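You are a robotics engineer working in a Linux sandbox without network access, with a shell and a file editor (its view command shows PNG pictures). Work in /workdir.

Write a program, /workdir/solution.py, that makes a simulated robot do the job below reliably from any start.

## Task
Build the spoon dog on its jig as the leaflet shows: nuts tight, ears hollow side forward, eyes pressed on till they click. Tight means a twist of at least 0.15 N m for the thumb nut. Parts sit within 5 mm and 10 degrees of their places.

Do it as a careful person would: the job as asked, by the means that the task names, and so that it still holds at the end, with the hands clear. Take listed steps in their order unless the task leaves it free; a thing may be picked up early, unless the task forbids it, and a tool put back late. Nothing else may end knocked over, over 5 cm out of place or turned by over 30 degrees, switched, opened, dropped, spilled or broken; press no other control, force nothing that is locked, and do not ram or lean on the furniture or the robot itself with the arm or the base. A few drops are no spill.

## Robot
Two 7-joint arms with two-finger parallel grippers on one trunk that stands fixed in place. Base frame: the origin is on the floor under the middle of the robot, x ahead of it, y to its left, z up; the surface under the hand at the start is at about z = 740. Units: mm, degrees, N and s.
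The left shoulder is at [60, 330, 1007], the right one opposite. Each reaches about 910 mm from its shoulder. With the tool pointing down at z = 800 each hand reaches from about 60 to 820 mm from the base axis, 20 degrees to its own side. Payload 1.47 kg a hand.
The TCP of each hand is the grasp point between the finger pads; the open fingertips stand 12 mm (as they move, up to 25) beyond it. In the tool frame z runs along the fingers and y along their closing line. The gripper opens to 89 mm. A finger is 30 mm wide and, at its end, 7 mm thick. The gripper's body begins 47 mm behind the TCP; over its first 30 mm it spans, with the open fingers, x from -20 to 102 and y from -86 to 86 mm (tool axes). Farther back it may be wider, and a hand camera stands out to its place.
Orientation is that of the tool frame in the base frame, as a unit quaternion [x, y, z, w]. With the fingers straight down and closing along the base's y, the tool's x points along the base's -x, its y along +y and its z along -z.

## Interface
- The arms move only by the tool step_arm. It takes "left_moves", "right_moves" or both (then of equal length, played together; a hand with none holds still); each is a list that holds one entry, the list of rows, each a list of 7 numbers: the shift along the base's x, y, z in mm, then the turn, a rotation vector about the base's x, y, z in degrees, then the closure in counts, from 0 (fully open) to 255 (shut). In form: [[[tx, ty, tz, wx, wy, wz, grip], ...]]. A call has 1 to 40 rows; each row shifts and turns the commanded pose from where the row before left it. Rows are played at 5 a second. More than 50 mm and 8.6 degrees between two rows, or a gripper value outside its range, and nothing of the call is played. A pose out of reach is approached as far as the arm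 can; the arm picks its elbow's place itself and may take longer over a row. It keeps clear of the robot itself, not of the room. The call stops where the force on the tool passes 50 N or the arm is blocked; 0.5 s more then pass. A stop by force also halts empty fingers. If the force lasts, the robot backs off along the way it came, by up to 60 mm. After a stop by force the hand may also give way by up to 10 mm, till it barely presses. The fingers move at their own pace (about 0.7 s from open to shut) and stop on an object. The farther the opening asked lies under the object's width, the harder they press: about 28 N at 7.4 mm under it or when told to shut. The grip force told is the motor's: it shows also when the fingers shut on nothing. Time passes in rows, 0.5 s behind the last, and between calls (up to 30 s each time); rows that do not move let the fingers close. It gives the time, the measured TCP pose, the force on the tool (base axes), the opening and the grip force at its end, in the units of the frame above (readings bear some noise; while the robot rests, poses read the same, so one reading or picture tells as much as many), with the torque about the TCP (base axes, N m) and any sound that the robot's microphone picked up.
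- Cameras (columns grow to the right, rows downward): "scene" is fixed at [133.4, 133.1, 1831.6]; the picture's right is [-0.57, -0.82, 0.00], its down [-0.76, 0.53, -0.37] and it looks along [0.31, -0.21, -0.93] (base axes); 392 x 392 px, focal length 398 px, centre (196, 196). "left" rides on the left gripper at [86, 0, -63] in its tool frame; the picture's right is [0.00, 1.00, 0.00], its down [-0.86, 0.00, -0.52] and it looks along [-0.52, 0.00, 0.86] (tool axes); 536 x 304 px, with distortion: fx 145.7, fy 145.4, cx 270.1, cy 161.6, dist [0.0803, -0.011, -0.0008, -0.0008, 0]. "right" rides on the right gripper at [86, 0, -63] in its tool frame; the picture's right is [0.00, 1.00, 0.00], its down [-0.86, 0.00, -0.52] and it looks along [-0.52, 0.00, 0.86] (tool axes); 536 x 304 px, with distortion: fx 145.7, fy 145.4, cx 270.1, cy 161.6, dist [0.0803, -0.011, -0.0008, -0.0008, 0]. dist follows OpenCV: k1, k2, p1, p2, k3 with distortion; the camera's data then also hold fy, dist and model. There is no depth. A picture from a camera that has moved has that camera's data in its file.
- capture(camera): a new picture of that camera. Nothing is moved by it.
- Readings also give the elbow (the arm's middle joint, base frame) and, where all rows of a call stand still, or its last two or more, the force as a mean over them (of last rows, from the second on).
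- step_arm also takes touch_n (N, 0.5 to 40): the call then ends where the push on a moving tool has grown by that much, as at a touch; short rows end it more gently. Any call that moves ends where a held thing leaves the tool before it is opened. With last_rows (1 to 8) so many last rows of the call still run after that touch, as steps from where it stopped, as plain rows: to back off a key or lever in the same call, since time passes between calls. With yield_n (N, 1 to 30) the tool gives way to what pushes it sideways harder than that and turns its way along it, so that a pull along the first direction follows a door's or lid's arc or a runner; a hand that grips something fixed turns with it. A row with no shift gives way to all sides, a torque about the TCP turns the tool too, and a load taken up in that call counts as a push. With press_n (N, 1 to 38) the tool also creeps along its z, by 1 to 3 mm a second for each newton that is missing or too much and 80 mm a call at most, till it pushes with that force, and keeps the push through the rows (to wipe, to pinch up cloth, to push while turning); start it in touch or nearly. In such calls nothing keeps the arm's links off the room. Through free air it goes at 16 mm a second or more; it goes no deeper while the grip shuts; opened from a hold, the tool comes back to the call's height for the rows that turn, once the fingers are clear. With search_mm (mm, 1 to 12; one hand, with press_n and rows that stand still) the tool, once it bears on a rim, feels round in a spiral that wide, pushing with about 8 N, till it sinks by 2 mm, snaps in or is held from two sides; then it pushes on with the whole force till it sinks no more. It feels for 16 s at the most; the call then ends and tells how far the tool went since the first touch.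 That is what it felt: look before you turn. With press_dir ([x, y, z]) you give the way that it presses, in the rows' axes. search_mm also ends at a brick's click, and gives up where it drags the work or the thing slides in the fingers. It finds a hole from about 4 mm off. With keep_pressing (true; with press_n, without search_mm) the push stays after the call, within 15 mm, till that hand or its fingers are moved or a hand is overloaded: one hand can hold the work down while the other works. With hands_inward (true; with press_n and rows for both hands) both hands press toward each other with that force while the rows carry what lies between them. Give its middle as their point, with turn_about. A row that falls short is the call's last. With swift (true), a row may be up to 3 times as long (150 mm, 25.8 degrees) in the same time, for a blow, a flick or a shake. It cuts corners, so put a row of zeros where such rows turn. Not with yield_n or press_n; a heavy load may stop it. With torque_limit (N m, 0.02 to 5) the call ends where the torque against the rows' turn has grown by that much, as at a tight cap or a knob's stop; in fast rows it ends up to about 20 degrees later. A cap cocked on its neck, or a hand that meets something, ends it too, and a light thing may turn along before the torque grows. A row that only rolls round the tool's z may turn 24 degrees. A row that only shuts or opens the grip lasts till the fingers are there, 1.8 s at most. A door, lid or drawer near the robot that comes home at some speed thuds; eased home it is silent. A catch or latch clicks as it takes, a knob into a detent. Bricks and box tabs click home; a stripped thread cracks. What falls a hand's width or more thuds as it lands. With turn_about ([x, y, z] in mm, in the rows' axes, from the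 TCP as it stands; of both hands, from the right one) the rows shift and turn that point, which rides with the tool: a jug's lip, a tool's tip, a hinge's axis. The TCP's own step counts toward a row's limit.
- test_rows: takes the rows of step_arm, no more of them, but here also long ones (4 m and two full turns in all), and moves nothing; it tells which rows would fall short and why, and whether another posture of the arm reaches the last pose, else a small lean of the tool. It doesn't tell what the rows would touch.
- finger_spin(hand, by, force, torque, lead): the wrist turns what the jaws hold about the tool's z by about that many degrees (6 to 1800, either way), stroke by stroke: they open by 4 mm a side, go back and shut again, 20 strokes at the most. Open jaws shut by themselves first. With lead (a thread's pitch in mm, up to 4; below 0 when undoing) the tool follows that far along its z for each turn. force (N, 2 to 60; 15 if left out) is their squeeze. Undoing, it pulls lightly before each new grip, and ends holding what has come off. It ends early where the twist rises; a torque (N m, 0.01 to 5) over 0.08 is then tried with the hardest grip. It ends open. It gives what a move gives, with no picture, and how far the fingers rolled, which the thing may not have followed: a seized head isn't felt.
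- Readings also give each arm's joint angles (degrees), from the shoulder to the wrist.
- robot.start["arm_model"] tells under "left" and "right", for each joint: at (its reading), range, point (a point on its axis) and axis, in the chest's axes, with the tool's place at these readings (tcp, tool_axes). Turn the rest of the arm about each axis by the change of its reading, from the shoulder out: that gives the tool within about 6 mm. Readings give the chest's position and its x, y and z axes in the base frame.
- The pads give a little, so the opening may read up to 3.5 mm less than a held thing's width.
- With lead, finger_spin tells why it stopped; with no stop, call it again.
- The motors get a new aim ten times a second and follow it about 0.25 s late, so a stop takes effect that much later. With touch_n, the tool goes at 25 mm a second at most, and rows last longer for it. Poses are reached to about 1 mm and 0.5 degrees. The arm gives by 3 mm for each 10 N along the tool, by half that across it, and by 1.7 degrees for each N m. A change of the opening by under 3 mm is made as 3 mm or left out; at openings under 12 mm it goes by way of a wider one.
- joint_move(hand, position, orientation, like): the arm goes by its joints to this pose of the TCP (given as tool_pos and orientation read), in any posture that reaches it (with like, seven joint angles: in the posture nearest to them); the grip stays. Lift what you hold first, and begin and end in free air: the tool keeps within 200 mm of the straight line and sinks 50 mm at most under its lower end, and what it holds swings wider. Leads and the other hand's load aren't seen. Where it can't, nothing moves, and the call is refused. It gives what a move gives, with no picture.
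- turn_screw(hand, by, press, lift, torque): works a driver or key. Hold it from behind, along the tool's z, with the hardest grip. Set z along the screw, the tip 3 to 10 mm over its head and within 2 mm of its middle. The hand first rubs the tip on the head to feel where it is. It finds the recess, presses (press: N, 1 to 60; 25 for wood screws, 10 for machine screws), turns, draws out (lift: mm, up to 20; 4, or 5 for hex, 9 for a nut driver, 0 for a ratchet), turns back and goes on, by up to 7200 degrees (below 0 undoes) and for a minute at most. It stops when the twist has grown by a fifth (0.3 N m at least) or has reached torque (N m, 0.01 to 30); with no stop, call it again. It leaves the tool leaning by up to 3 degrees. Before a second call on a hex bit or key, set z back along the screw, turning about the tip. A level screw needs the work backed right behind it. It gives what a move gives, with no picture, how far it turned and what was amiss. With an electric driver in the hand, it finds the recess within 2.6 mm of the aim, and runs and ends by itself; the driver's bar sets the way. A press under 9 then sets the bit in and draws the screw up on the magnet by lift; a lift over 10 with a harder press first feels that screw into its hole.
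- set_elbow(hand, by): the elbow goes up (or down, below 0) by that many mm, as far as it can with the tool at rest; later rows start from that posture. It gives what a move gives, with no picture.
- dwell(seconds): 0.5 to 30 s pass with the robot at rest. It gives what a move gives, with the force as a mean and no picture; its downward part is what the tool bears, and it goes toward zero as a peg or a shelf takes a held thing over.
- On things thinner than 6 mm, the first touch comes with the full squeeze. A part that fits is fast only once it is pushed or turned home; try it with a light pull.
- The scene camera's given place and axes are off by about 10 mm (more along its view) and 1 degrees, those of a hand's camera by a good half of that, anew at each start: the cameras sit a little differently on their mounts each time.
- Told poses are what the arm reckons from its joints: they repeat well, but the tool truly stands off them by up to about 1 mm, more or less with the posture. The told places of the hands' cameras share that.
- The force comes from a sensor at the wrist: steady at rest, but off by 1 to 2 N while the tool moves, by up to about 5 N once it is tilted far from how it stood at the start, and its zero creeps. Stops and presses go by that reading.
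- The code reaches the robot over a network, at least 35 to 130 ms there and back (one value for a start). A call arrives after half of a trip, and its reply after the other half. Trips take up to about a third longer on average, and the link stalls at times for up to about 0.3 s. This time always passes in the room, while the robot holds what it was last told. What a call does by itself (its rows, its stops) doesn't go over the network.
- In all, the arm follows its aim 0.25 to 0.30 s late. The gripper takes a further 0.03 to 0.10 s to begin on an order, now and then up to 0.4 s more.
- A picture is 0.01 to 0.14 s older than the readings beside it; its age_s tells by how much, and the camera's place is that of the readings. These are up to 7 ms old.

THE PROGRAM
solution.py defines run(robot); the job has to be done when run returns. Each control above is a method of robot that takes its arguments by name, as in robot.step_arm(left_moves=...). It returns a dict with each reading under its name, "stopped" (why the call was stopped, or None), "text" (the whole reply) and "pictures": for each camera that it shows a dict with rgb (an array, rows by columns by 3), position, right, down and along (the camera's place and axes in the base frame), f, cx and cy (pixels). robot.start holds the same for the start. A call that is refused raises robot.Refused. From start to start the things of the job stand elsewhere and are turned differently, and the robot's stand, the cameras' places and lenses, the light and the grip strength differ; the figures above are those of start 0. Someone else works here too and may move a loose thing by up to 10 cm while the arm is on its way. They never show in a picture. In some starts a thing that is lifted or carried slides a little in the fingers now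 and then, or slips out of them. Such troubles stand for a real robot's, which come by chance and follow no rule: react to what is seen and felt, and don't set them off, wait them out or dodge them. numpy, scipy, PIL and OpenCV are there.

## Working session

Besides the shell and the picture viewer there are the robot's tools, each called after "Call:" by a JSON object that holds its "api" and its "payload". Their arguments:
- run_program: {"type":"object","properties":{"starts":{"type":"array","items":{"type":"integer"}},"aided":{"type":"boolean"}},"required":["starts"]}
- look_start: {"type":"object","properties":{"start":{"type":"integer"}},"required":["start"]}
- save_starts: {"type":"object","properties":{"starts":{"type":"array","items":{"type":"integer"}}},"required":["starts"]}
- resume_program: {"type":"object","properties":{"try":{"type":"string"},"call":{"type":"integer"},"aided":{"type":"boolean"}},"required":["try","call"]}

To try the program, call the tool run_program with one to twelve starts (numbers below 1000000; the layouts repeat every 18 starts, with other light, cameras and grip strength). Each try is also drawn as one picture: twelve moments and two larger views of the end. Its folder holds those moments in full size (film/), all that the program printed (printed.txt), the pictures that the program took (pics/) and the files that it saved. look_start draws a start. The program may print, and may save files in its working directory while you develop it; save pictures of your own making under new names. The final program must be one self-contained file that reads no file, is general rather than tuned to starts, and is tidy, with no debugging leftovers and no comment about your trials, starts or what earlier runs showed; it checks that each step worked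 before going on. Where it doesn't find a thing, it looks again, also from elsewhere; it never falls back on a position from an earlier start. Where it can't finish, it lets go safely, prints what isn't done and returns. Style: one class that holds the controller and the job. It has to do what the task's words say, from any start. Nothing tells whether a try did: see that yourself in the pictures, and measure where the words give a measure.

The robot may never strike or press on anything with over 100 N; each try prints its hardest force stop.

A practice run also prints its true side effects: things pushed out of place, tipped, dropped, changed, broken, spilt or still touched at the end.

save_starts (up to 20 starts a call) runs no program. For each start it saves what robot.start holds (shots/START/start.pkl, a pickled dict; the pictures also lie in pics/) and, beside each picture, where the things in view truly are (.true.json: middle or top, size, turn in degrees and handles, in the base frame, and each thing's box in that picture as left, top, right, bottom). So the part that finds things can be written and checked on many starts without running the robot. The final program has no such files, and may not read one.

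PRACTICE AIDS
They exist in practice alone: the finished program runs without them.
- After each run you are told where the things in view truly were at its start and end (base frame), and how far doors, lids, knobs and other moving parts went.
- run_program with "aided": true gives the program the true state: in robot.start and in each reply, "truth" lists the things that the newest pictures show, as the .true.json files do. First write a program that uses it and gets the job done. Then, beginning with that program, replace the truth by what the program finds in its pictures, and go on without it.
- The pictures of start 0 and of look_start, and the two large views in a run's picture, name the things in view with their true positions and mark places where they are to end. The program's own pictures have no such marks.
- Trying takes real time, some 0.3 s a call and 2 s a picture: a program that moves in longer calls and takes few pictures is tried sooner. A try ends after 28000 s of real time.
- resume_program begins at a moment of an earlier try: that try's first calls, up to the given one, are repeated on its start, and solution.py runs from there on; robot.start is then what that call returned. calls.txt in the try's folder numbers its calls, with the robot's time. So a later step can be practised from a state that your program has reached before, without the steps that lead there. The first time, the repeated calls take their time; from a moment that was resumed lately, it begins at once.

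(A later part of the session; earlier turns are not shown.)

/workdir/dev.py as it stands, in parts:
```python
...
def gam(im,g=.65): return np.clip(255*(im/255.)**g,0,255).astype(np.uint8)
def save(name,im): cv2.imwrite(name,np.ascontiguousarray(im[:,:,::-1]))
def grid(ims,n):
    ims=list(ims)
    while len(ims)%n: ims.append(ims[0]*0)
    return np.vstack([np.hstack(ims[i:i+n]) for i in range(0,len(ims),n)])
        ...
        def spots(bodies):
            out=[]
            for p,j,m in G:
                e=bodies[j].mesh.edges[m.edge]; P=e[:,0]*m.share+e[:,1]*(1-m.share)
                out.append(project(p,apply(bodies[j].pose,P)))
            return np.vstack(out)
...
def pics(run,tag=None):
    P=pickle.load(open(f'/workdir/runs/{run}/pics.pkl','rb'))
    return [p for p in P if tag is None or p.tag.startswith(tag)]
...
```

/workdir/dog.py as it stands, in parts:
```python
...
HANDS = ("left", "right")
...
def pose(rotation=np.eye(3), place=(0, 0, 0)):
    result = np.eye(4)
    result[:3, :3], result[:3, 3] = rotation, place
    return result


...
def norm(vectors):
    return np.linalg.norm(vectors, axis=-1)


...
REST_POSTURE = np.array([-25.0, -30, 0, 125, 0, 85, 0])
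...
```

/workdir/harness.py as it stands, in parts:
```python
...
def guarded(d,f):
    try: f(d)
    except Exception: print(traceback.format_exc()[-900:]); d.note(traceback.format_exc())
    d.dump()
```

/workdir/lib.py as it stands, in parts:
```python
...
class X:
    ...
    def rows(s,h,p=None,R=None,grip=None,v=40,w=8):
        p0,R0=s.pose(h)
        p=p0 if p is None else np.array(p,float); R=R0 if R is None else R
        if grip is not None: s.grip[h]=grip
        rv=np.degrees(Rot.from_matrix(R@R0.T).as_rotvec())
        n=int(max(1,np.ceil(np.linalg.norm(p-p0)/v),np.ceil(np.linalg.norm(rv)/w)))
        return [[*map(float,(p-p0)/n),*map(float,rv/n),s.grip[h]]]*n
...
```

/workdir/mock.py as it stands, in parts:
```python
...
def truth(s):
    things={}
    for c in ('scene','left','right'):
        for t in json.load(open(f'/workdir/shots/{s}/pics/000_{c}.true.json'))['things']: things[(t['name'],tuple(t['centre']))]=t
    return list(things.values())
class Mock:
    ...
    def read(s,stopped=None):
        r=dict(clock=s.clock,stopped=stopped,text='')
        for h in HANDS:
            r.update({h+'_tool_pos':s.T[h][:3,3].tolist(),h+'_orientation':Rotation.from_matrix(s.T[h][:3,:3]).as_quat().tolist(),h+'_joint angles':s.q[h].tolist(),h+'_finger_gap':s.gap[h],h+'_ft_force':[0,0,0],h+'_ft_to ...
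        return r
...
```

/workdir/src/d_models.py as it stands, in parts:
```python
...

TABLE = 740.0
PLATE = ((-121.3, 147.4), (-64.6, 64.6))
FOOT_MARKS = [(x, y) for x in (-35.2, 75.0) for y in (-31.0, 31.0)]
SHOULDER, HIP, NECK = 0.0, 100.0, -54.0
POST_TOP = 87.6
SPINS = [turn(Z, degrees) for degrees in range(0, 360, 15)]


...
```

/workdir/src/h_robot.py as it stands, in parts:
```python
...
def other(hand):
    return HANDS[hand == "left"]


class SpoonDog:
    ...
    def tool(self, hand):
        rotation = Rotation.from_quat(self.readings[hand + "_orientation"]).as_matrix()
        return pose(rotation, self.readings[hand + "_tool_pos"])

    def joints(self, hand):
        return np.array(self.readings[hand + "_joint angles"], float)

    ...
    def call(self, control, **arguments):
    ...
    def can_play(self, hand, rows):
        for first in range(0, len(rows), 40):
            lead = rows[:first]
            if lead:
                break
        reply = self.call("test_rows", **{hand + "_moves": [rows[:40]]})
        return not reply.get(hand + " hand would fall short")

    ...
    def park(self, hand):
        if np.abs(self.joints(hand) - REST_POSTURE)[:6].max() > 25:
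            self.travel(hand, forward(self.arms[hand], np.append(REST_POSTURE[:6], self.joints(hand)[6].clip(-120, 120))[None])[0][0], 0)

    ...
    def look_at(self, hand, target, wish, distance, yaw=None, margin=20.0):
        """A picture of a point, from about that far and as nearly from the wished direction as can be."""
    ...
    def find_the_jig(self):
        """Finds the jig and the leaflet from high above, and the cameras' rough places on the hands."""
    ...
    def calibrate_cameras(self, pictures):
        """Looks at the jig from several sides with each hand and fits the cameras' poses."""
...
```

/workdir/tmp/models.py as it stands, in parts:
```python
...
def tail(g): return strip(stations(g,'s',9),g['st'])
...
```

```bash
cd /workdir; cat src/h_robot.py harness.py mock.py build.py solution.py
```

```text
# ---------------------------------------------------------------- the controller and the job

class Trouble(Exception):
    """A step didn't go as planned."""


def facing(place, yaw=0.0, lean=0.0):
    """A tool pose with the fingers down, leaning that far away from the camera's side."""
    return shift(place) @ turn(Z, yaw) @ turn(Y, 180 - lean)


def other(hand):
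    return HANDS[hand == "left"]


class SpoonDog:
    def __init__(self, robot):
        self.robot = robot
        self.readings = dict(robot.start)
        self.arms = {hand: make_arm(robot.start["arm_model"][hand], robot.start["chest position"]) for hand in HANDS}
        self.mounts = {hand: MOUNT.copy() for hand in HANDS}
        self.grip = {hand: 0.0 for hand in HANDS}
        self.held = {hand: None for hand in HANDS}
        self.things = []
        self.jig = None

    # ------------------------------------------------------------ readings and single calls

    def tool(self, hand):
        rotation = Rotation.from_quat(self.readings[hand + "_orientation"]).as_matrix()
        return pose(rotation, self.readings[hand + "_tool_pos"])

    def joints(self, hand):
        return np.array(self.readings[hand + "_joint angles"], float)

    def gap(self, hand):
        return float(self.readings[hand + "_finger_gap"])

    def call(self, control, **arguments):
        try:
            reply = getattr(self.robot, control)(**arguments)
        except self.robot.Refused as refusal:
            raise Trouble(f"{control} was refused: {refusal}") from refusal
        if "left_tool_pos" in reply or "right_tool_pos" in reply:
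            self.readings.update(reply)
            for hand, thing in self.held.items():
                if thing:
                    thing.pose = self.tool(hand) @ thing.in_hand
        return reply

    def play(self, hand, rows, **options):
        """Plays rows with one hand and tells why they were stopped, if they were."""
        for first in range(0, len(rows), 40):
            stopped = self.call("step_arm", **{hand + "_moves": [rows[first:first + 40]]}, **options)["stopped"]
            if stopped:
                return stopped
        return None

    def still(self, hand, count=1):
        return [[0.0] * 6 + [self.grip[hand]]] * count

    def can_play(self, hand, rows):
        for first in range(0, len(rows), 40):
            lead = rows[:first]
            if lead:
                break
        reply = self.call("test_rows", **{hand + "_moves": [rows[:40]]})
        return not reply.get(hand + " hand would fall short")

    def line(self, hand, *tools, stride=25.0, rest=1):
        """Moves the tool straight through the poses."""
        rows = rows_along([self.tool(hand), *tools], self.grip[hand], stride) + self.still(hand, rest)
        stopped = self.play(hand, rows)
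        miss = inv(tools[-1]) @ self.tool(hand)
        if stopped or norm(miss[:3, 3]) > 6 or turned(miss) > 3:
            raise Trouble(f"the {hand} hand didn't get where it was sent: {stopped or 'it fell short'}")

    def set_gap(self, hand, gap):
        if self.grip[hand] != counts(gap):
            self.grip[hand] = counts(gap)
            self.play(hand, self.still(hand))

    def picture(self, hand):
        shot = self.call("capture", camera=hand)["pictures"][hand]
        return make_picture(shot, hand, round(self.gap(hand), 1), self.mounts)

    # ------------------------------------------------------------ keeping clear

    def floor(self, points):
        """The height of the table, or of a plate on it, under points."""
        height = np.full(points.shape[:-1], TABLE)
        for thing in self.things:
            if thing.slab:
                (x0, x1), (y0, y1) = thing.slab
                x, y, _ = np.moveaxis(apply(inv(thing.pose), points), -1, 0)
                height[(x > x0 - 3) & (x < x1 + 3) & (y > y0 - 3) & (y < y1 + 3)] = thing.pose[2, 3]
        return height

    def above_floor(self, tools, points):
        """For each tool pose, the least height of points that ride with the tool."""
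        heights = tools[:, 2, :3] @ points.T + tools[:, 2, 3:]
        least = heights.min(1) - TABLE
        rows, columns = np.nonzero((heights < TABLE + 40) & (least > 0)[:, None])
        low = (tools[rows, :3, :3] @ points[columns, :, None])[..., 0] + tools[rows, :3, 3]
        np.minimum.at(least, rows, low[:, 2] - self.floor(low))
        return least

    def obstacles(self, hand, skip=(), with_other=True):
        """Points on all that a hand has to keep clear of."""
        skip = {id(thing) for thing in (*skip, self.held[hand])}
        points = [apply(thing.pose, thing.points) for thing in self.things if id(thing) not in skip]
        if with_other:
            points.append(apply(self.tool(other(hand)), hand_points(round(self.gap(other(hand))))))
        return np.concatenate(points + [[[0, 0, 0]]])

    def room(self, tools, gap, points):
        """For each tool pose, how far the hand stays from the floor and from the points."""
        clear = self.above_floor(tools, hand_points(round(gap)))
        free = np.flatnonzero(clear > 0)
        if len(free):
            near = points[cKDTree(tools[free, :3, 3]).query(points, distance_upper_bound=300)[0] < 300]
            clear[free] = np.minimum(clear[free], hand_clearance(tools[free], gap, near))
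        return clear

    def arm_room(self, hand, joints, points, with_other=True):
        """For each posture, how far the arm's links stay from the table, the points and the other arm."""
        middles, radii = link_balls(self.arms[hand], joints)
        distance = np.minimum(cKDTree(points).query(middles, distance_upper_bound=130)[0], middles[..., 2] - TABLE)
        if with_other:
            others, their_radii = link_balls(self.arms[other(hand)], self.joints(other(hand))[None])
            distance = np.minimum(distance, (norm(middles[:, :, None] - others[0]) - their_radii).min(2))
        return (distance - radii).min(1)

    def path_room(self, hand, joints):
        """How far the arm, the hand and what it holds stay from all else along a path of postures."""
        tools, points = forward(self.arms[hand], joints)[0], self.obstacles(hand)
        clear = np.minimum(self.room(tools, self.gap(hand), points), self.arm_room(hand, joints, points) + 12)
        others, radii = link_balls(self.arms[other(hand)], self.joints(other(hand))[None])
        for ball, radius in zip(others[0], radii):
            clear = np.minimum(clear, hand_distance(apply(inv(tools), ball[None])[:, 0], self.gap(hand)) - radius + 12)
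        if self.held[hand]:
            load = apply(self.held[hand].in_hand, self.held[hand].points[::6])
            nearest = cKDTree(points).query(apply(tools, load), distance_upper_bound=30)[0].min(1)
            clear = np.min([clear, nearest, self.above_floor(tools, load)], 0)
        return clear

    # ------------------------------------------------------------ longer moves

    def lifted(self, hand, joints, height):
        """A posture with the tool about that much higher, drawn in toward the shoulder."""
        arm = self.arms[hand]
        tool = forward(arm, joints[None])[0]
        inward = (arm.point[0] - tool[0, :3, 3]) * [1, 1, 0]
        tool[0, :3, 3] += height * (Z + unit(inward) * np.clip((norm(inward) - 450) / 300, 0, 0.7))
        result = inverse(arm, tool, joints, 10)[0][0]
        result[6] = joints[6]
        return result

    def route(self, hand, goal):
        """A clear path of postures to the goal."""
        start, best = self.joints(hand), (-np.inf, None)
        for first, last in ((0, 0), (0, 50), (50, 50), (50, 120), (120, 50), (120, 120), (200, 200), (280, 280)):
            stops = [start, self.lifted(hand, start, first), self.lifted(hand, goal, last), goal]
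            stops = [stop for stop, height in zip(stops, (1, first, last, 1)) if height]
            steps = [int((np.abs(b - a) * [3, 3, 2, 2, 1.3, 1.3, 0.6]).max() / 3) + 1 for a, b in zip(stops, stops[1:])]
            path = np.vstack([np.linspace(a, b, count + 1) for a, b, count in zip(stops, stops[1:], steps)])
            clear = self.path_room(hand, path)
            along = np.concatenate([[0], np.cumsum(norm(np.diff(forward(self.arms[hand], path)[0][:, :3, 3], axis=0)))])
            wanted = np.minimum(20, np.minimum(clear[0] + 0.15 * along, clear[-1] + 0.15 * (along[-1] - along)))
            spare = (clear - wanted).min()
            if spare > -1:
                return path
            if spare > best[0]:
                best = (spare, path)
        if best[0] < -10:
            raise Trouble(f"no clear way for the {hand} hand")
        return best[1]

    def travel(self, hand, target, rest=1):
        """Takes the tool to a pose by a clear way."""
        arm = self.arms[hand]
        goal, awkward = inverse(arm, target[None])
        if not np.isfinite(awkward[0]):
            raise Trouble(f"out of the {hand} hand's reach")
        tools = forward(arm, self.route(hand, goal[0]))[0]
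        tools[0], tools[-1] = self.tool(hand), target
        self.line(hand, *tools[1:], stride=42.0, rest=rest)

    def park(self, hand):
        if np.abs(self.joints(hand) - REST_POSTURE)[:6].max() > 25:
            self.travel(hand, forward(self.arms[hand], np.append(REST_POSTURE[:6], self.joints(hand)[6].clip(-120, 120))[None])[0][0], 0)

    def usable(self, hand, tools, gap, margin, skip=()):
        """How awkward each tool pose is; infinite where it is out of reach or not clear by the margin."""
        points = self.obstacles(hand, skip, with_other=False)
        cost = np.full(len(tools), np.inf)
        joints = np.zeros((len(tools), 7))
        free = np.flatnonzero(self.room(tools, gap, points) >= margin)
        if len(free):
            joints[free], awkward = inverse(self.arms[hand], tools[free])
            cost[free] = np.where(self.arm_room(hand, joints[free], points, with_other=False) > 0, awkward, np.inf)
        return cost, joints

    # ------------------------------------------------------------ looking about

    def look_at(self, hand, target, wish, distance, yaw=None, margin=20.0):
        """A picture of a point, from about that far and as nearly from the wished direction as can be."""
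        tools = [facing((0, 0, 0), around, lean) @ turn(Z, roll) for around in range(0, 360, 20)
                 for lean, roll in ((0, 0), (-20, 0), (20, 0), (-40, 0), (40, 0), (-60, 0), (25, 90), (25, -90))]
        sights = [(turn(X, tilt)[:3, 2] * distance * farther, tilt, farther)
                  for tilt in (0, 14, 28) for farther in (1.0, 1.25, 1.6, 2.2)]
        tools = np.array([T @ shift(-apply(MOUNT, sight)) for T in tools for sight, _, _ in sights])
        tools[:, :3, 3] += target
        cost = np.tile([(tilt / 30) ** 2 + 4 * (farther - 1) for _, tilt, farther in sights], len(tools) // len(sights))
        cost += (angle((tools @ MOUNT)[:, :3, 3] - target, wish) / 15) ** 2
        if yaw is not None:
            cost += (angle(tools[:, :3, 0] * [1, 1, 0], facing((0, 0, 0), yaw)[:3, 0]) / 40) ** 2
        for group in np.array_split(np.argsort(cost), 8):
            awkward, joints = self.usable(hand, tools[group], self.gap(hand), margin)
            total = cost[group] + awkward + (np.abs(joints - self.joints(hand)) * [1, 1, 1, 1, 1, 1, 0.6]).max(1) / 60
            if np.isfinite(total.min()):
                self.travel(hand, tools[group[total.argmin()]], 2)
                return self.picture(hand)
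        raise Trouble(f"the {hand} hand can't look at {np.round(target)}")

    def find_the_jig(self):
        """Finds the jig and the leaflet from high above, and the cameras' rough places on the hands."""
        pictures = []
        for spots in ([(370, 40, -10), (440, 170, 10), (380, 320, 35)], [(520, 150, 60), (300, 100, 0)]):
            for hand, side in zip(HANDS, (1, -1)):
                self.park(other(hand))
                for x, y, yaw in spots:
                    self.travel(hand, facing((x, side * y + 50, 1070), side * yaw))
                    pictures.append(self.picture(hand))
                self.mounts[hand] = mount_by_fingers([picture for picture in pictures if picture.hand == hand])
            found = find_jig(pictures)
            if found is not None:
                self.jig = make_thing(JIG, found)
                self.things += [self.jig, make_thing(LEAFLET, find_leaflet(pictures, self.jig))]
                return pictures
        raise Trouble("the jig isn't to be seen")

    def calibrate_cameras(self, pictures):
        """Looks at the jig from several sides with each hand and fits the cameras' poses."""
        for hand, side in zip(HANDS[::-1], (-1, 1)):
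            self.park(other(hand))
            for wish, yaw, gap in (((-0.5, 0.6, 1), 50, OPEN), ((-0.7, -0.5, 1), 110, 50), ((0.1, -0.1, 1), 190, 20),
                                   ((0, 0.5, 1), 270, OPEN)):
                self.set_gap(hand, gap)
                pictures.append(self.look_at(hand, middle_of(self.jig) - 40 * Z, np.multiply(wish, [1, side, 1]), 235,
                                             side * yaw, 25.0))
        poses = []
        for hand in HANDS:
            own = [picture for picture in pictures if picture.hand == hand]
            jig = make_thing(JIG, self.jig.pose)
            fit(own[-4:], jig, np.array([6, 6, 4, 0.3, 0.3, 1.5]))
            score = calibrate(own, jig, np.array([4, 4, 1.5, 0.1, 0.1, 1]))
            self.note("calibration", hand, score, untwist(inv(MOUNT) @ self.mounts[hand]) * [1, 1, 1, 57.3, 57.3, 57.3], jig.pose[:3, 3], heading(jig.pose))
            if score < 0.3:
                raise Trouble(f"the {hand} camera's pictures don't fit the jig")
            poses.append(jig.pose)
        self.jig.pose = poses[0] @ twist(untwist(inv(poses[0]) @ poses[1]) / 2)

    def note(self, *words):
        pass
import sys,pickle,time,traceback
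sys.path.insert(0,'/workdir')
from dog import *
np.set_printoptions(precision=2,suppress=True,linewidth=200)
class Dev(SpoonDog):
    def __init__(s,robot):
        super().__init__(robot); s.log=open('log.txt','w',buffering=1); s.pics=[]; s.tag=''; s.truth={}; s.n=0
        s.keep(robot.start)
    def keep(s,r):
        if r.get('truth'): s.last_truth=r['truth']
    def note(s,*w):
        print('[%d t%.0f c%.0f p%d]'%(s.n,s.readings['clock'],time.process_time(),len(s.pics)),*[round(float(x),2) if isinstance(x,(float,np.floating)) else x for x in w],file=s.log)
    def call(s,control,**a):
        s.n+=1
        r=super().call(control,**a); s.keep(r)
        if r.get('stopped'): s.note('stopped',control,r['stopped'])
        return r
    def picture(s,hand):
        p=super().picture(hand); p.tag=s.tag; p.n=s.n; p.other=(s.tool(other(hand)),s.gap(other(hand))); p.world=[(t.name,t.pose.copy()) for t in s.things]; s.pics.append(p); return p
    def dump(s):
        pickle.dump(s.pics,open('pics.pkl','wb'))
def guarded(d,f):
    try: f(d)
    except Exception: print(traceback.format_exc()[-900:]); d.note(traceback.format_exc())
    d.dump()
"""Kinematic stand-in for the robot, to catch program errors offline."""
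import sys,pickle,json
sys.path.insert(0,'/workdir')
from dog import *
import dog
def truth(s):
    things={}
    for c in ('scene','left','right'):
        for t in json.load(open(f'/workdir/shots/{s}/pics/000_{c}.true.json'))['things']: things[(t['name'],tuple(t['centre']))]=t
    return list(things.values())
class Mock:
    class Refused(Exception): pass
    def __init__(s,n,world=None):
        s.start=pickle.load(open(f'/workdir/shots/{n}/start.pkl','rb')); s.start['truth']=truth(n); s.st=dict(s.start)
        s.arm={h:make_arm(s.start['arm_model'][h],s.start['chest position']) for h in HANDS}
        s.q={h:np.array(s.start[h+'_joint angles']) for h in HANDS}; s.T={h:forward(s.arm[h],s.q[h][None])[0][0] for h in HANDS}
        s.gap={h:OPEN for h in HANDS}; s.clock=0; rng=np.random.default_rng(n)
        s.mounts={h:MOUNT@twist(rng.normal(size=6)*[4,4,6,.008,.008,.008]) for h in HANDS}
        tg=[t for t in s.start['truth'] if t['name']=='spoon tongue'][0]['centre']
        J=shift(tg[0]+72,tg[1]-292,752)@turn(Z,-90)
        s.world=[make_thing(JIG,J),make_thing(LEAFLET,shift(J[0,3]+120,J[1,3]-13,740))]
        s.cache={}; s.start.update(s.read())
    def read(s,stopped=None):
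        r=dict(clock=s.clock,stopped=stopped,text='')
        for h in HANDS:
            r.update({h+'_tool_pos':s.T[h][:3,3].tolist(),h+'_orientation':Rotation.from_matrix(s.T[h][:3,:3]).as_quat().tolist(),h+'_joint angles':s.q[h].tolist(),h+'_finger_gap':s.gap[h],h+'_ft_force':[0,0,0],h+'_ft_torque':[0,0,0],h+'_gripper_force':0})
        return r
    def test_rows(s,**k): return {}
    def row(s,h,r,k): return None
    def fingers(s,h,gap): s.gap[h]=gap
    def step_arm(s,**k):
        stop=None
        for h in HANDS:
            if h+'_moves' not in k: continue
            rows=k[h+'_moves'][0]; assert 1<=len(rows)<=40; json.dumps(k)
            for r in rows:
                assert norm(r[:3])<=50 and norm(r[3:6])<=8.6 and 0<=r[6]<=255,r
            for r in rows:
                T=s.T[h].copy(); T[:3,3]+=r[:3]; T[:3,:3]=Rotation.from_rotvec(r[3:6],degrees=True).as_matrix()@T[:3,:3]
                s.clock+=.2; s.T[h]=T; s.fingers(h,OPEN*(1-r[6]/255)); stop=s.row(h,r,k)
                if stop: break
            q,c=inverse(s.arm[h],s.T[h][None]); s.q[h]=q[0]
            if norm(forward(s.arm[h],q)[0][0,:3,3]-s.T[h][:3,3])>5: print('MOCK: unreachable',h,s.T[h][:3,3])
        s.clock+=1; return s.read(stop)
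    def capture(s,camera):
        h=camera; C=s.T[h]@MOUNT
        shot=dict(position=C[:3,3],right=C[:3,0],down=C[:3,1],along=C[:3,2],f=145.7,fy=145.4,cx=270.1,cy=161.6,dist=[.0803,-.011,-.0008,-.0008,0],rgb=np.zeros((304,536,3),np.uint8))
        p=make_picture(shot,h,s.gap[h],s.mounts); C=dog.camera(p); K=2
        if 'rays' not in s.cache:
            g=np.stack(np.meshgrid(np.arange(536*K),np.arange(304*K)),-1).reshape(-1,2); s.cache['rays']=np.float32(rays(p,(g+.5)/K-.5)@C[:3,:3])
        d=s.cache['rays']@np.float32(C[:3,:3].T); o=np.float32(C[:3,3]); im=np.tile(np.uint8([120,118,112]),(len(d),1))
        def hit(z):
            t=(z-o[2])/np.minimum(d[:,2],-1e-6); return o[:2]+d[:,:2]*t[:,None]
        P=hit(740); J=s.world[0].pose[:3,3]; im[(P[:,0]>J[0]-245)&(P[:,0]<J[0]+310)&(abs(P[:,1]-J[1]+13)<462)]=(40,68,100)
        for t in s.world:
            if t.slab:
                for z,k in ((743,.6),(747,.6),(t.pose[2,3],1)):
                    L=(hit(np.float32(z))-np.float32(t.pose[:2,3]))@np.float32(t.pose[:2,:2]); (x0,x1),(y0,y1)=t.slab
                    im[(L[:,0]>x0)&(L[:,0]<x1)&(L[:,1]>y0)&(L[:,1]<y1)]=np.array((48,48,50) if t.name=='jig' else (170,130,75))*k
        im=np.ascontiguousarray(im.reshape(304*K,536*K,3)); V=inv(C); px=lambda P:np.int32(((pixels(p,P)+.5)*K-.5)*8)
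        for x,y in FOOT_MARKS:
            e=px(apply(V@s.world[0].pose,circle(48)*[35,19.55,0]+[x,y,0]))
            if e.min()>-7000: cv2.polylines(im,[e],True,(170,170,160),2,cv2.LINE_8,3)
        F=[];col=[]
        COL={'leaflet':(200,200,195),'nut':(190,150,40),'eye':(15,15,15),'tongue':(190,110,70),'jig':(90,95,105),'finger':(25,25,25),'spoon board':(170,130,75),'fittings board':(170,130,75)}
        for t in s.world+[Record(name='finger',mesh=finger_mesh(s.gap[x]),pose=s.T[x],slab=None) for x in HANDS]:
            key=(t.name,s.gap[h] if t.name=='finger' else 0)
            if key not in s.cache or t.name=='finger':
                f=t.mesh.faces
                if t.slab: f=f[f[...,2].max(1)>1]
                for _ in range(12):
                    l=norm(f-np.roll(f,-1,1)); big=l.max(1)>(40 if t.name=='leaflet' else 14)
                    if not big.any(): break
                    b=f[big]; k=l[big].argmax(1); i=np.arange(len(b)); a,bb,c=b[i,k],b[i,(k+1)%3],b[i,(k+2)%3]; m=(a+bb)/2
                    f=np.concatenate([f[~big],np.stack([a,m,c],1),np.stack([m,bb,c],1)])
                s.cache[key]=f
            f=apply(V@t.pose,s.cache[key]); n=unit(np.cross(f[:,1]-f[:,0],f[:,2]-f[:,0])); keep=(n*f[:,0]).sum(1)<0
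            F.append(f[keep]); col.append(np.array(COL.get(t.name,(170,172,178)))*(.72+.28*n[keep]@(V[:3,:3]@unit([-.3,.2,1])))[:,None])
        F=np.concatenate(F); col=np.concatenate(col); U=px(F); ok=(U>-7000).all((1,2))
        for i in np.argsort(-norm(F.mean(1))):
            if ok[i]: cv2.fillConvexPoly(im,U[i],col[i].tolist(),cv2.LINE_8,3)
        im=cv2.GaussianBlur(cv2.resize(im,(536,304),interpolation=cv2.INTER_AREA).astype(np.float32),(0,0),.6)+np.random.normal(size=(304,536,3))*1.5
        shot['rgb']=im.clip(0,255).astype(np.uint8); return dict(pictures={h:shot},stopped=None,text='')
if __name__=='__main__':
    import os,solution
    os.makedirs('/workdir/tmp/mock',exist_ok=True); os.chdir('/workdir/tmp/mock')
    for n in sys.argv[1:]: solution.run(Mock(int(n))); print(open('log.txt').read()[-3000:])
import glob
open('/workdir/dog.py','w').write(''.join(open(f).read() for f in sorted(glob.glob('/workdir/src/*.py'))))
import sys
sys.path.insert(0,'/workdir')
def run(robot):
    from harness import Dev,guarded
    guarded(Dev(robot),job)
def job(d):
    import json,numpy as np,dog
    from dog import make_thing,make_kind,box,shift,turn,Z,Trouble,other,unit
    T0={t['name']:t['centre'] for t in d.robot.start['truth']}
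    s={516:8,393:11,410:13}[int(T0['spoon tongue'][0])]
    things={}
    for c in ('scene','left','right'):
        for t in json.load(open(f'/workdir/shots/{s}/pics/000_{c}.true.json'))['things']: things[(t['name'],tuple(t['centre']))]=t
    d.calibrate_cameras(d.find_the_jig())
    C={}
    for (n,c),t in things.items():
        if 'board' in n: continue
        sx,sy,sz=t['size']; sy=max(sy,sz) if t['tilt']>20 else sy
        d.things.append(make_thing(make_kind(n,box((-sx/2,sx/2),(-sy/2,sy/2),(741,t['foot_top_z'][1])),6.),shift(c[0],c[1],0)@turn(Z,t['yaw'])))
        C.setdefault(n,[]).append((np.array(c),t['yaw']))
    def orbit(h,name,off=(0,0,0),dist=95,k=0,els=((80,1),(50,5),(20,5))):
        c,yaw=C[name][k]; c=c+turn(Z,yaw)[:3,:3]@off; d.tag=f'{name}|{k}|{off}'; d.park(other(h))
        views=sorted((360*i/n+el,el) for el,n in els for i in range(n))
        for az,el in views:
            a,e=np.radians([az+yaw-20,el])
            try: d.look_at(h,c,np.array([np.cos(a)*np.cos(e),np.sin(a)*np.cos(e),np.sin(e)]),dist,margin=7.)
            except Trouble as t: d.note(d.tag,az,el,t)
    few=((80,1),(45,4),(20,3))
    if s==11:
        for n in ('right hind leg','right front leg','left hind leg','left front leg'): orbit('right',n,dist=115,els=((85,1),(50,4),(20,4)))
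        orbit('right','thumb nut',k=1,dist=80,els=few); orbit('right','thumb nut',k=0,dist=80,els=few); orbit('right','bead eye',dist=75,els=few)
        orbit('right','spoon ear',dist=85); orbit('right','spoon tail',dist=90); orbit('right','spacer ring',k=1,dist=80,els=few)
        orbit('left','spoon spine',(-70,0,0),110,els=few); orbit('left','spoon spine',(70,0,0),110,els=few)
    if s==13:
        orbit('left','spoon skull',dist=85); orbit('left','spoon tongue',(-35,0,0),85,els=few); orbit('left','spoon tongue',(40,0,0),80,els=few)
        for x in (-80,0,90): orbit('left','spoon spine',(x,0,0),90,els=few)
    if s==8:
        for x in (-80,0,90): orbit('left','spoon spine',(x,0,0),90,els=few)
        orbit('left','spoon skull',dist=85); orbit('left','spoon tongue',(0,0,0),95,els=few)
        for n in ('right hind leg','left front leg'): orbit('right',n,dist=115,els=((85,1),(50,4),(20,4)))
        orbit('right','spoon ear',dist=85,els=few); orbit('right','spoon tail',dist=90,els=few)
```

```bash
cd /workdir; cat dev.py; ls runs; ls runs/011_start11; ls shots/11; python3 -c "
import json
print(open('shots/11/pics/'+sorted(__import__('os').listdir('shots/11/pics'))[0]).read()[:600] if 0 else '')
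"; ls shots/11/pics
```

```text
import sys,pickle,json,time
sys.path.insert(0,'/workdir')
from dog import *
np.set_printoptions(precision=2,suppress=True,linewidth=170)
def B(mesh,T=np.eye(4),name=''):
    v=mesh.faces.reshape(-1,3) if len(mesh.faces) else mesh.edges[:,0]; mid=(v.min(0)+v.max(0))/2
    return Record(mesh=mesh,pose=T.copy(),middle=mid,radius=norm(v-mid).max()*.6,name=name)
def load(run,hand=None,mounts=None):
    mounts=mounts or {h:MOUNT.copy() for h in HANDS}
    out=[]
    for p in pickle.load(open(f'/workdir/runs/{run}/pics.pkl','rb')):
        if p['cam']=='scene' or hand and p['cam']!=hand: continue
        q=make_picture(p,p['cam'],p[p['cam']+'_gap'],mounts); q.tag=p['tag']; q.raw=p; out.append(q)
    return out
def gam(im,g=.65): return np.clip(255*(im/255.)**g,0,255).astype(np.uint8)
def save(name,im): cv2.imwrite(name,np.ascontiguousarray(im[:,:,::-1]))
def grid(ims,n):
    ims=list(ims)
    while len(ims)%n: ims.append(ims[0]*0)
    return np.vstack([np.hstack(ims[i:i+n]) for i in range(0,len(ims),n)])
def show(pic,bodies,at=None,half=None,px=340,label='',others=(),dots=True,spacing=None):
    "overlay; if at/half given: an undistorted, upright crop round that point"
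    C=camera(pic)
    if at is None:
        s=px/536; im=cv2.resize(gam(pic.rgb),None,fx=s,fy=s,interpolation=cv2.INTER_CUBIC); f=lambda P:(pixels(pic,P)+.5)*s-.5
    else:
        c=apply(inv(C),np.asarray(at,float)); d=unit(c); r=-unit(X-d*d[0]); dn=np.cross(d,r); k=norm(c)
        g=(np.mgrid[0:px,0:px]-(px-1)/2)*2*half/px
        uv=pixels(pic,c+g[1][...,None]*r+g[0][...,None]*dn); im=gam(sample(pic.rgb,uv,cv2.INTER_CUBIC)); im[~in_frame(pic,uv)]=0
        f=lambda P:np.stack([P@r,P@dn],1)*k/(P@d)[:,None]*px/2/half+(px-1)/2
    if dots:
      F=screens(pic,[*bodies,*others])
      for b in bodies:
        m=outline(pic,b.mesh,b.pose,spacing or 2.0); m=some(m,~hidden(m.points+.2*m.outward,F))
        for (u,v),rim in zip(f(m.points),m.rim):
            if 0<=u<im.shape[1]-1 and 0<=v<im.shape[0]-1: im[int(round(v)),int(round(u))]=(255,0,0) if rim else (0,255,0)
    im=np.ascontiguousarray(im); cv2.putText(im,str(label),(3,14),0,.45,(255,255,0)); return im
def pfit(pics,make,x,sig,rounds=4,widths=(1.5,1,.8,.6,.6),reach=4,others=lambda p:(),use=None,x0=None,slack=0):
    """generic: make(x)-> list of bodies (also may set picture fields). x,sig: dicts"""
    keys=[k for k in x if sig.get(k,0)>0]; x=dict(x); x0=dict(x0 or x); doubt=np.array([sig[k] for k in keys])
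    for r in range(rounds):
        bodies=make(x); G=[]
        for i,p in enumerate(pics):
            bs=[(j,b) for j,b in enumerate(bodies) if use is None or use(i,j)]
            F=screens(p,[b for _,b in bs]+list(others(p)))
            for j,b in bs:
                m=observe(p,b,F,reach,1.5)
                if m is not None: G.append((p,j,m))
        def spots(bodies):
            out=[]
            for p,j,m in G:
                e=bodies[j].mesh.edges[m.edge]; P=e[:,0]*m.share+e[:,1]*(1-m.share)
                out.append(project(p,apply(bodies[j].pose,P)))
            return np.vstack(out)
        s0=spots(bodies)
        al=unit(np.vstack([pixels(p,m.points+.01*m.along)-pixels(p,m.points) for p,j,m in G])); ac=al[:,::-1]*[1,-1]
        J=[]
        for k in keys:
            h=sig[k]*1e-3; J.append((((spots(make({**x,k:x[k]+h}))-s0)*ac).sum(1)/h))
        J=np.array(J).T; J[np.abs(J*doubt).max(1)>1e3]=0; found=pooled([m for _,_,m in G])
        D=doubt; dr=np.array([x[k]-x0[k] for k in keys])
        if slack:
            S=np.zeros((len(J),len(pics),6)); at=0; ix={id(p):i for i,p in enumerate(pics)}
            for p,j,m in G: S[at:at+len(m.points),ix[id(p)]]=-leverage(m,inv(p.mounts[p.hand])); at+=len(m.points)
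            J=np.hstack([J,S.reshape(len(J),-1)]); D=np.concatenate([D,np.tile(TOOL_DOUBT*slack,len(pics))]); dr=np.concatenate([dr]+[untwist(p.slack) for p in pics])
        step=settle(found,J,D,dr,np.zeros(len(D)),widths)
        if slack:
            for p,c in zip(pics,step[len(keys):].reshape(-1,6)): p.slack=p.slack@twist(c)
        for k,d in zip(keys,step): x[k]+=d
        a=agreement(found,J@step); best=a.argmax(1); res=found.offset[np.arange(len(a)),best]-J@step; ok=a.max(1)>.4
    make(x); print('score %.3f rms %.3f n %d'%(a.max(1).mean(),res[ok].std(),len(a)))
    return x
def T6(x,k): return twist(np.array([x[k+str(i)] for i in range(6)])*[1,1,1,np.pi/180,np.pi/180,np.pi/180])
def add6(x,sig,k,s,v=[0]*6):
    for i in range(6): x[k+str(i)]=float(v[i]); sig[k+str(i)]=s[i]
def get6(x,k): return np.array([x[k+str(i)] for i in range(6)])
def deg6(T): return untwist(T)*[1,1,1,57.3,57.3,57.3]
def pr(x,skip=()): print({k:round(float(v),2) for k,v in x.items() if not any(k.startswith(s) for s in skip)})
def pics(run,tag=None):
    P=pickle.load(open(f'/workdir/runs/{run}/pics.pkl','rb'))
    return [p for p in P if tag is None or p.tag.startswith(tag)]
def TR(s,name,k=0):
    from mock import truth
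    return [t for t in truth(s) if t['name']==name][k]
def ortho(pic,T,half,px=340,label=''):
    "picture laid on the x-y plane of pose T, with 10 mm ticks"
    g=(np.mgrid[0:px,0:px]-(px-1)/2)*2*half/px
    uv=project(pic,apply(T,np.stack([g[1],-g[0],0*g[0]],-1))); im=gam(sample(pic.rgb,uv,cv2.INTER_CUBIC)); im[~in_frame(pic,uv)]=0
    for a in range(-int(half//10)*10,int(half)+1,10):
        for b in range(-int(half//10)*10,int(half)+1,10):
            cv2.circle(im,(int(round(a*px/2/half+(px-1)/2)),int(round(b*px/2/half+(px-1)/2))),2 if a==b==0 else 1 if a==0 or b==0 else 0,(255,255,0),-1)
    cv2.putText(im,str(label),(3,14),0,.45,(255,255,0)); return im
def tri(P,at,half,px,clicks,frame=np.eye(4)):
    A=np.zeros((3,3)); b=np.zeros(3); L=[]
    for i,u,v in clicks:
        C=camera(P[i]); c=apply(inv(C),np.asarray(at,float)); d=unit(c); r=-unit(X-d*d[0]); dn=np.cross(d,r)
        w=C[:3,:3]@unit(c+((u%px-(px-1)/2)*r+(v%px-(px-1)/2)*dn)*2*half/px); M=np.eye(3)-np.outer(w,w); A+=M; b+=M@C[:3,3]; L.append((M,C[:3,3]))
    p=np.linalg.solve(A,b); return apply(inv(frame),p).round(1),round(max(norm(M@(p-o)) for M,o in L),1)
002_start1
003_start0
004_start0
005_start11
005_start17
006_start0
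007_start11
008_start12
008_start13
009_start11
009_start13
009_start8
010_start11
011_start11
011_start13
011_start8
calls.txt
film
film.png
log.txt
pics
pics.pkl
printed.txt
solution.py
pics
start.pkl

000_left.json
000_left.png
000_left.true.json
000_right.json
000_right.png
000_right.true.json
000_scene.json
000_scene.png
000_scene.true.json
```

View /workdir/start0/pics/000_scene.png

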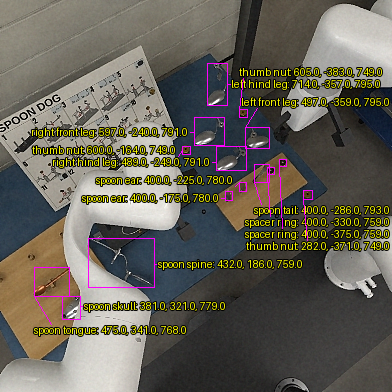

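```bash
cd /workdir; cp -r src bak/src_ctx3; cat > tmp/lay.py <<'E'
import sys; sys.path.insert(0,'/workdir')
from mock import truth
import numpy as np
ab={'spoon spine':'S','right hind leg':'rh','right front leg':'rf','left hind leg':'lh','left front leg':'lf','thumb nut':'n','bead eye':'e'}
for s in range(18):
    T=truth(s); tg=[t for t in T if t['name']=='spoon tongue']
    tl=[t for t in T if t['name']=='spoon tail']
    o=f"s{s} J~({tg[0]['centre'][0]+72:.0f},{tg[0]['centre'][1]-292:.0f}) tail({tl[0]['centre'][0]:.0f},{tl[0]['centre'][1]:.0f}) " if tg and tl else f's{s} ? '
    for t in sorted(T,key=lambda t:t['name']):
        if t['name'] in ab: o+=f"{ab[t['name']]}({t['centre'][0]:.0f},{t['centre'][1]:.0f}" + (f" t{t['tilt']:.0f}" if t['tilt']>8 else '')+') '
    print(o)
E
python3 tmp/lay.py
```

```text
s0 J~(547,49) tail(400,-286) e(411,-98) lf(497,-359) lh(714,-357) rf(597,-240) rh(489,-249) S(432,186 t85) n(600,-164) n(282,-371) n(605,-383) 
s1 J~(473,128) tail(350,-186) e(316,-65) lf(473,-247) lh(446,-84) rf(549,-133) rh(688,-225) S(460,311 t72) n(262,10) n(426,-172) n(558,-45) 
s2 J~(584,107) tail(450,-236) e(413,-359) lf(567,-288) lh(746,-189) rf(785,-284) rh(628,-138) S(663,330 t69) n(579,53) n(333,-278) n(438,37) 
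s3 J~(645,78) tail(500,-236) e(451,-23) lf(606,-304) lh(819,-302) rf(714,-229) rh(641,-92) S(576,86) n(451,-218) n(490,-53) n(617,-186) 
s4 J~(632,184) tail(504,-115) e(496,76) lf(653,-219) lh(704,-94) rf(877,-126) rh(594,-98) S(756,534 t61) n(457,259) n(692,34 t90) n(436,131) 
s5 J~(586,41) tail(450,-286) e(407,-57) lf(732,-249) lh(563,-347) rf(765,-368) rh(546,-189) S(548,147) n(585,10) n(626,-87) n(537,-125 t180) 
s6 J~(643,91) tail(506,-243) lf(642,-79) lh(845,-240) rf(692,-208) rh(598,-198) S(589,203) n(426,-50) n(523,-88 t72) n(380,-127) 
s7 J~(508,207) tail(400,-136) e(520,78) lf(498,-212) lh(747,-115) rf(586,-93) rh(487,-71) S(453,170) n(701,-204) n(362,106) n(375,53) 
s8 J~(588,149) tail(430,-137) lf(569,-267) lh(704,-263) rf(692,-139) rh(558,-126) S(446,225 t95) n(522,10) n(547,63) n(360,-39) 
s9 J~(527,-19) tail(400,-326) e(275,-265) lf(563,-395) lh(741,-324) rf(519,-223) rh(350,-110) S(434,6 t53) n(521,-137) n(355,-374) n(355,-311) 
s10 J~(689,238) tail(550,-86) e(426,-204) lf(722,-154) lh(895,-106) rf(767,-29) rh(647,37) S(566,208 t102) n(447,-131) n(512,21) n(449,104) 
s11 J~(465,92) tail(357,-253) e(269,-84) lf(628,-352) lh(649,-235) rf(298,135) rh(493,-212) S(490,339) n(282,33) n(498,-61 t62) n(228,-217) 
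s12 J~(463,93) tail(355,-251) e(439,-133) lf(476,-322) lh(715,-278) rf(535,-128) rh(437,-202) S(575,285 t77) n(380,30) n(390,-34) n(245,-171) 
s13 J~(482,-11) tail(348,-356) e(404,-455) lf(464,-419) lh(722,-326) rf(627,-265) rh(460,-299) S(342,27 t75) n(250,-53) n(517,-114) n(388,-177) 
s14 J~(516,133) tail(399,-181) e(423,121) lf(494,-259) lh(618,-223) rf(544,-85) rh(344,106) S(642,465 t75) n(386,-314) n(382,239) n(267,-226 t180) 
s15 J~(590,30) tail(457,-297) e(521,-148) lf(641,-366) lh(831,-340) rf(605,-245) rh(637,-128) S(501,108 t52) n(736,-261) n(401,-84) n(354,-46) 
s16 J~(475,150) tail(349,-176) e(364,103) lf(522,-170) lh(665,-207) rf(555,-17) rh(434,-145) S(553,503) n(444,148) n(301,51) n(250,0) 
s17 J~(511,197) tail(334,-122) e(259,17) lf(475,-226) lh(689,-146) rf(537,-15) rh(433,-45) S(353,248 t67) n(283,-64) n(314,84) n(540,-119) 
```

```bash
cd /workdir; cat > tmp/v1.py <<'E'
from dev import *
P=pics('011_start13')[:6]
save('tmp/a.png',grid([gam(p.rgb,.8) for p in P],2))
E
PYTHONPATH=. python3 tmp/v1.py
```

```text
Traceback (most recent call last):
  File "/workdir/tmp/v1.py", line 1, in <module>
    from dev import *
  File "/workdir/dev.py", line 3, in <module>
    from dog import *
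  File "/workdir/dog.py", line 11, in <module>
    import cv2
ModuleNotFoundError: No module named 'cv2'
```

View /workdir/tmp/a.png

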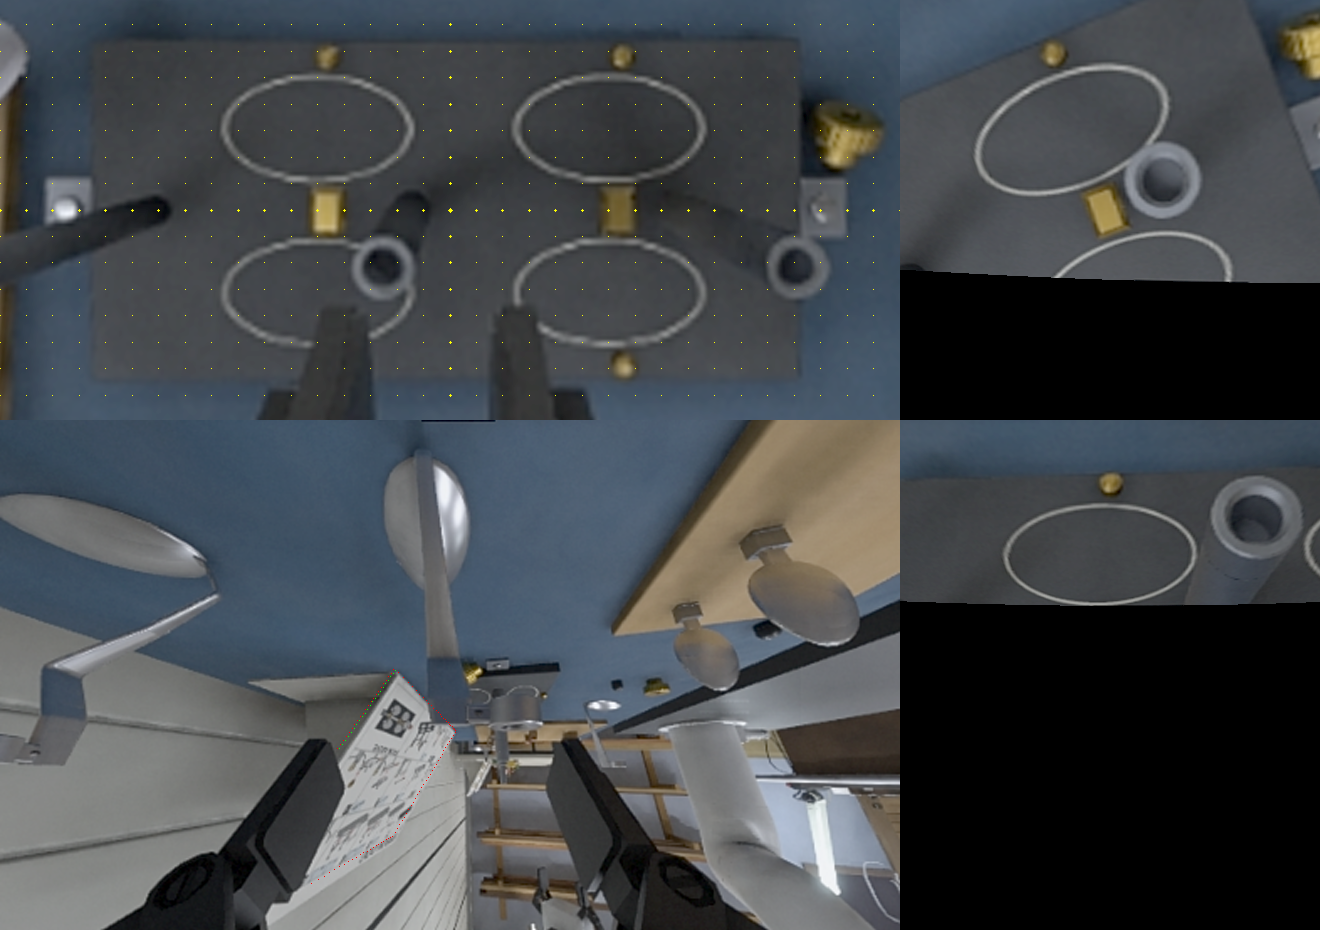

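```bash
cd /workdir; printf '#!/bin/bash\ncd /workdir; PYTHONPATH=$PYTHONPATH:/workdir exec python3 "$@"\n' > py; chmod +x py; ./py tmp/v1.py
```

```text
(no output)
```

View /workdir/tmp/a.png

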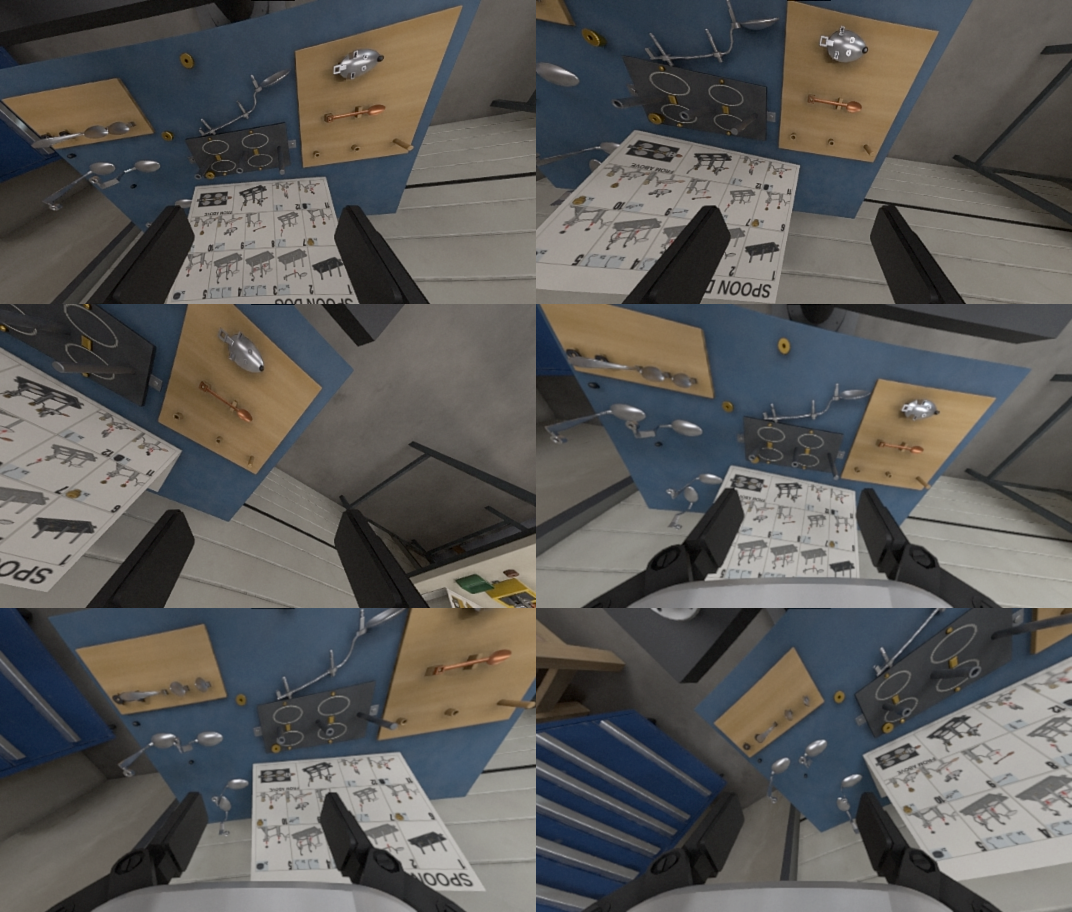

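```bash
cd /workdir; python3 - <<'E'
import re
s=open('src/h_robot.py').read()
s=s.replace('''        self.jig = None

''','''        self.jig = None
        self.unexplored = TALLEST_PART

''',1)
s=s.replace('''    def can_play(self, hand, rows):
        for first in range(0, len(rows), 40):
            lead = rows[:first]
            if lead:
                break
        reply = self.call("test_rows", **{hand + "_moves": [rows[:40]]})
        return not reply.get(hand + " hand would fall short")

''','')
s=s.replace('''        """For each tool pose, the least height of points that ride with the tool."""
        heights = tools[:, 2, :3] @ points.T + tools[:, 2, 3:]
        least = heights.min(1) - TABLE
''','''        """For each tool pose, how far points that ride with the tool stay from the floor and the wall."""
        heights = tools[:, 2, :3] @ points.T + tools[:, 2, 3:]
        least = heights.min(1) - TABLE - self.unexplored
        if self.jig:
            wall = self.jig.pose[0, 3] + TABLE_TOP[0][1]
            least = np.minimum(least, wall - (tools[:, 0, :3] @ points.T + tools[:, 0, 3:]).max(1))
''')
s=s.replace('''    def note(self, *words):''','''    def survey(self, spots):
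        """Pictures of the table from above each of the spots."""
        pictures = []
        for hand in sorted(HANDS, key=lambda hand: -np.abs(self.joints(hand) - REST_POSTURE)[:6].max()):
            shoulders = np.array([self.arms[each].point[0] for each in (hand, other(hand))])
            for spot in spots:
                if norm(shoulders - spot).argmin() == 0:
                    self.park(other(hand))
                    try:
                        pictures.append(self.look_at(hand, spot, Z - 0.15 * X, 260))
                    except Trouble as trouble:
                        self.note("survey", trouble)
        return pictures

    def table_spots(self):
        offsets = [(-150, 380), (30, 380), (200, 360), (0, 190), (-160, 190), (-160, 0), (-160, -190), (0, -190),
                   (190, -270), (190, -400), (20, -380), (-150, -380)]
        return [self.jig.pose[:3, 3] + (x, y - 13, -12) for x, y in offsets]

    def note(self, *words):''')
open('src/h_robot.py','w').write(s)
s=open('src/d_models.py').read()
s=s.replace('''TABLE = 740.0
PLATE = ((-121.3, 147.4), (-64.6, 64.6))
FOOT_MARKS = [(x, y) for x in (-35.2, 75.0) for y in (-31.0, 31.0)]
SHOULDER, HIP, NECK = 0.0, 100.0, -54.0
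POST_TOP = 87.6''','''TABLE = 740.0
TABLE_TOP = ((-245.0, 310.0), (-473.0, 447.0))  # from the jig, in the base's axes
TALLEST_PART = 112.0
PLATE = ((-121.1, 147.2), (-64.5, 64.5))
FOOT_MARKS = [(x, y) for x in (-35.1, 75.0) for y in (-31.0, 31.0)]
SHOULDER, HIP, NECK = 0.0, 100.0, -54.0
POST_TOP = 87.4''')
open('src/d_models.py','w').write(s)
E
python3 build.py
cat > solution.py <<'E'
import sys
sys.path.insert(0,'/workdir')
def run(robot):
    from harness import Dev,guarded
    guarded(Dev(robot),job)
def job(d):
    d.calibrate_cameras(d.find_the_jig())
    d.tag='survey'
    d.survey(d.table_spots())
    d.note('done')
E
time python3 mock.py 10 13 | cut -c1-200
```

```text
[37 t59 c6 p14] calibration left 0.78 [-4.43 -2.7  -4.9   0.14 -0.11  0.03] [689.07 238.02 752.29] -89.95
[37 t59 c7 p14] calibration right 0.78 [ 3.55  3.83  2.62 -0.12 -0.41 -0.39] [689.21 238.32 752.24] -89.98
[62 t99 c10 p26] done

[38 t63 c15 p14] calibration left 0.78 [  7.45 -12.15   5.65   0.03   0.55   0.18] [482.08 -11.02 752.23] -90.02
[38 t63 c16 p14] calibration right 0.79 [ 7.48  0.39 -3.18  0.29  0.13 -0.17] [481.93 -11.04 752.18] -90.01
[63 t102 c20 p26] done

real	0m10.880s
user	0m19.612s
sys	0m0.168s
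```

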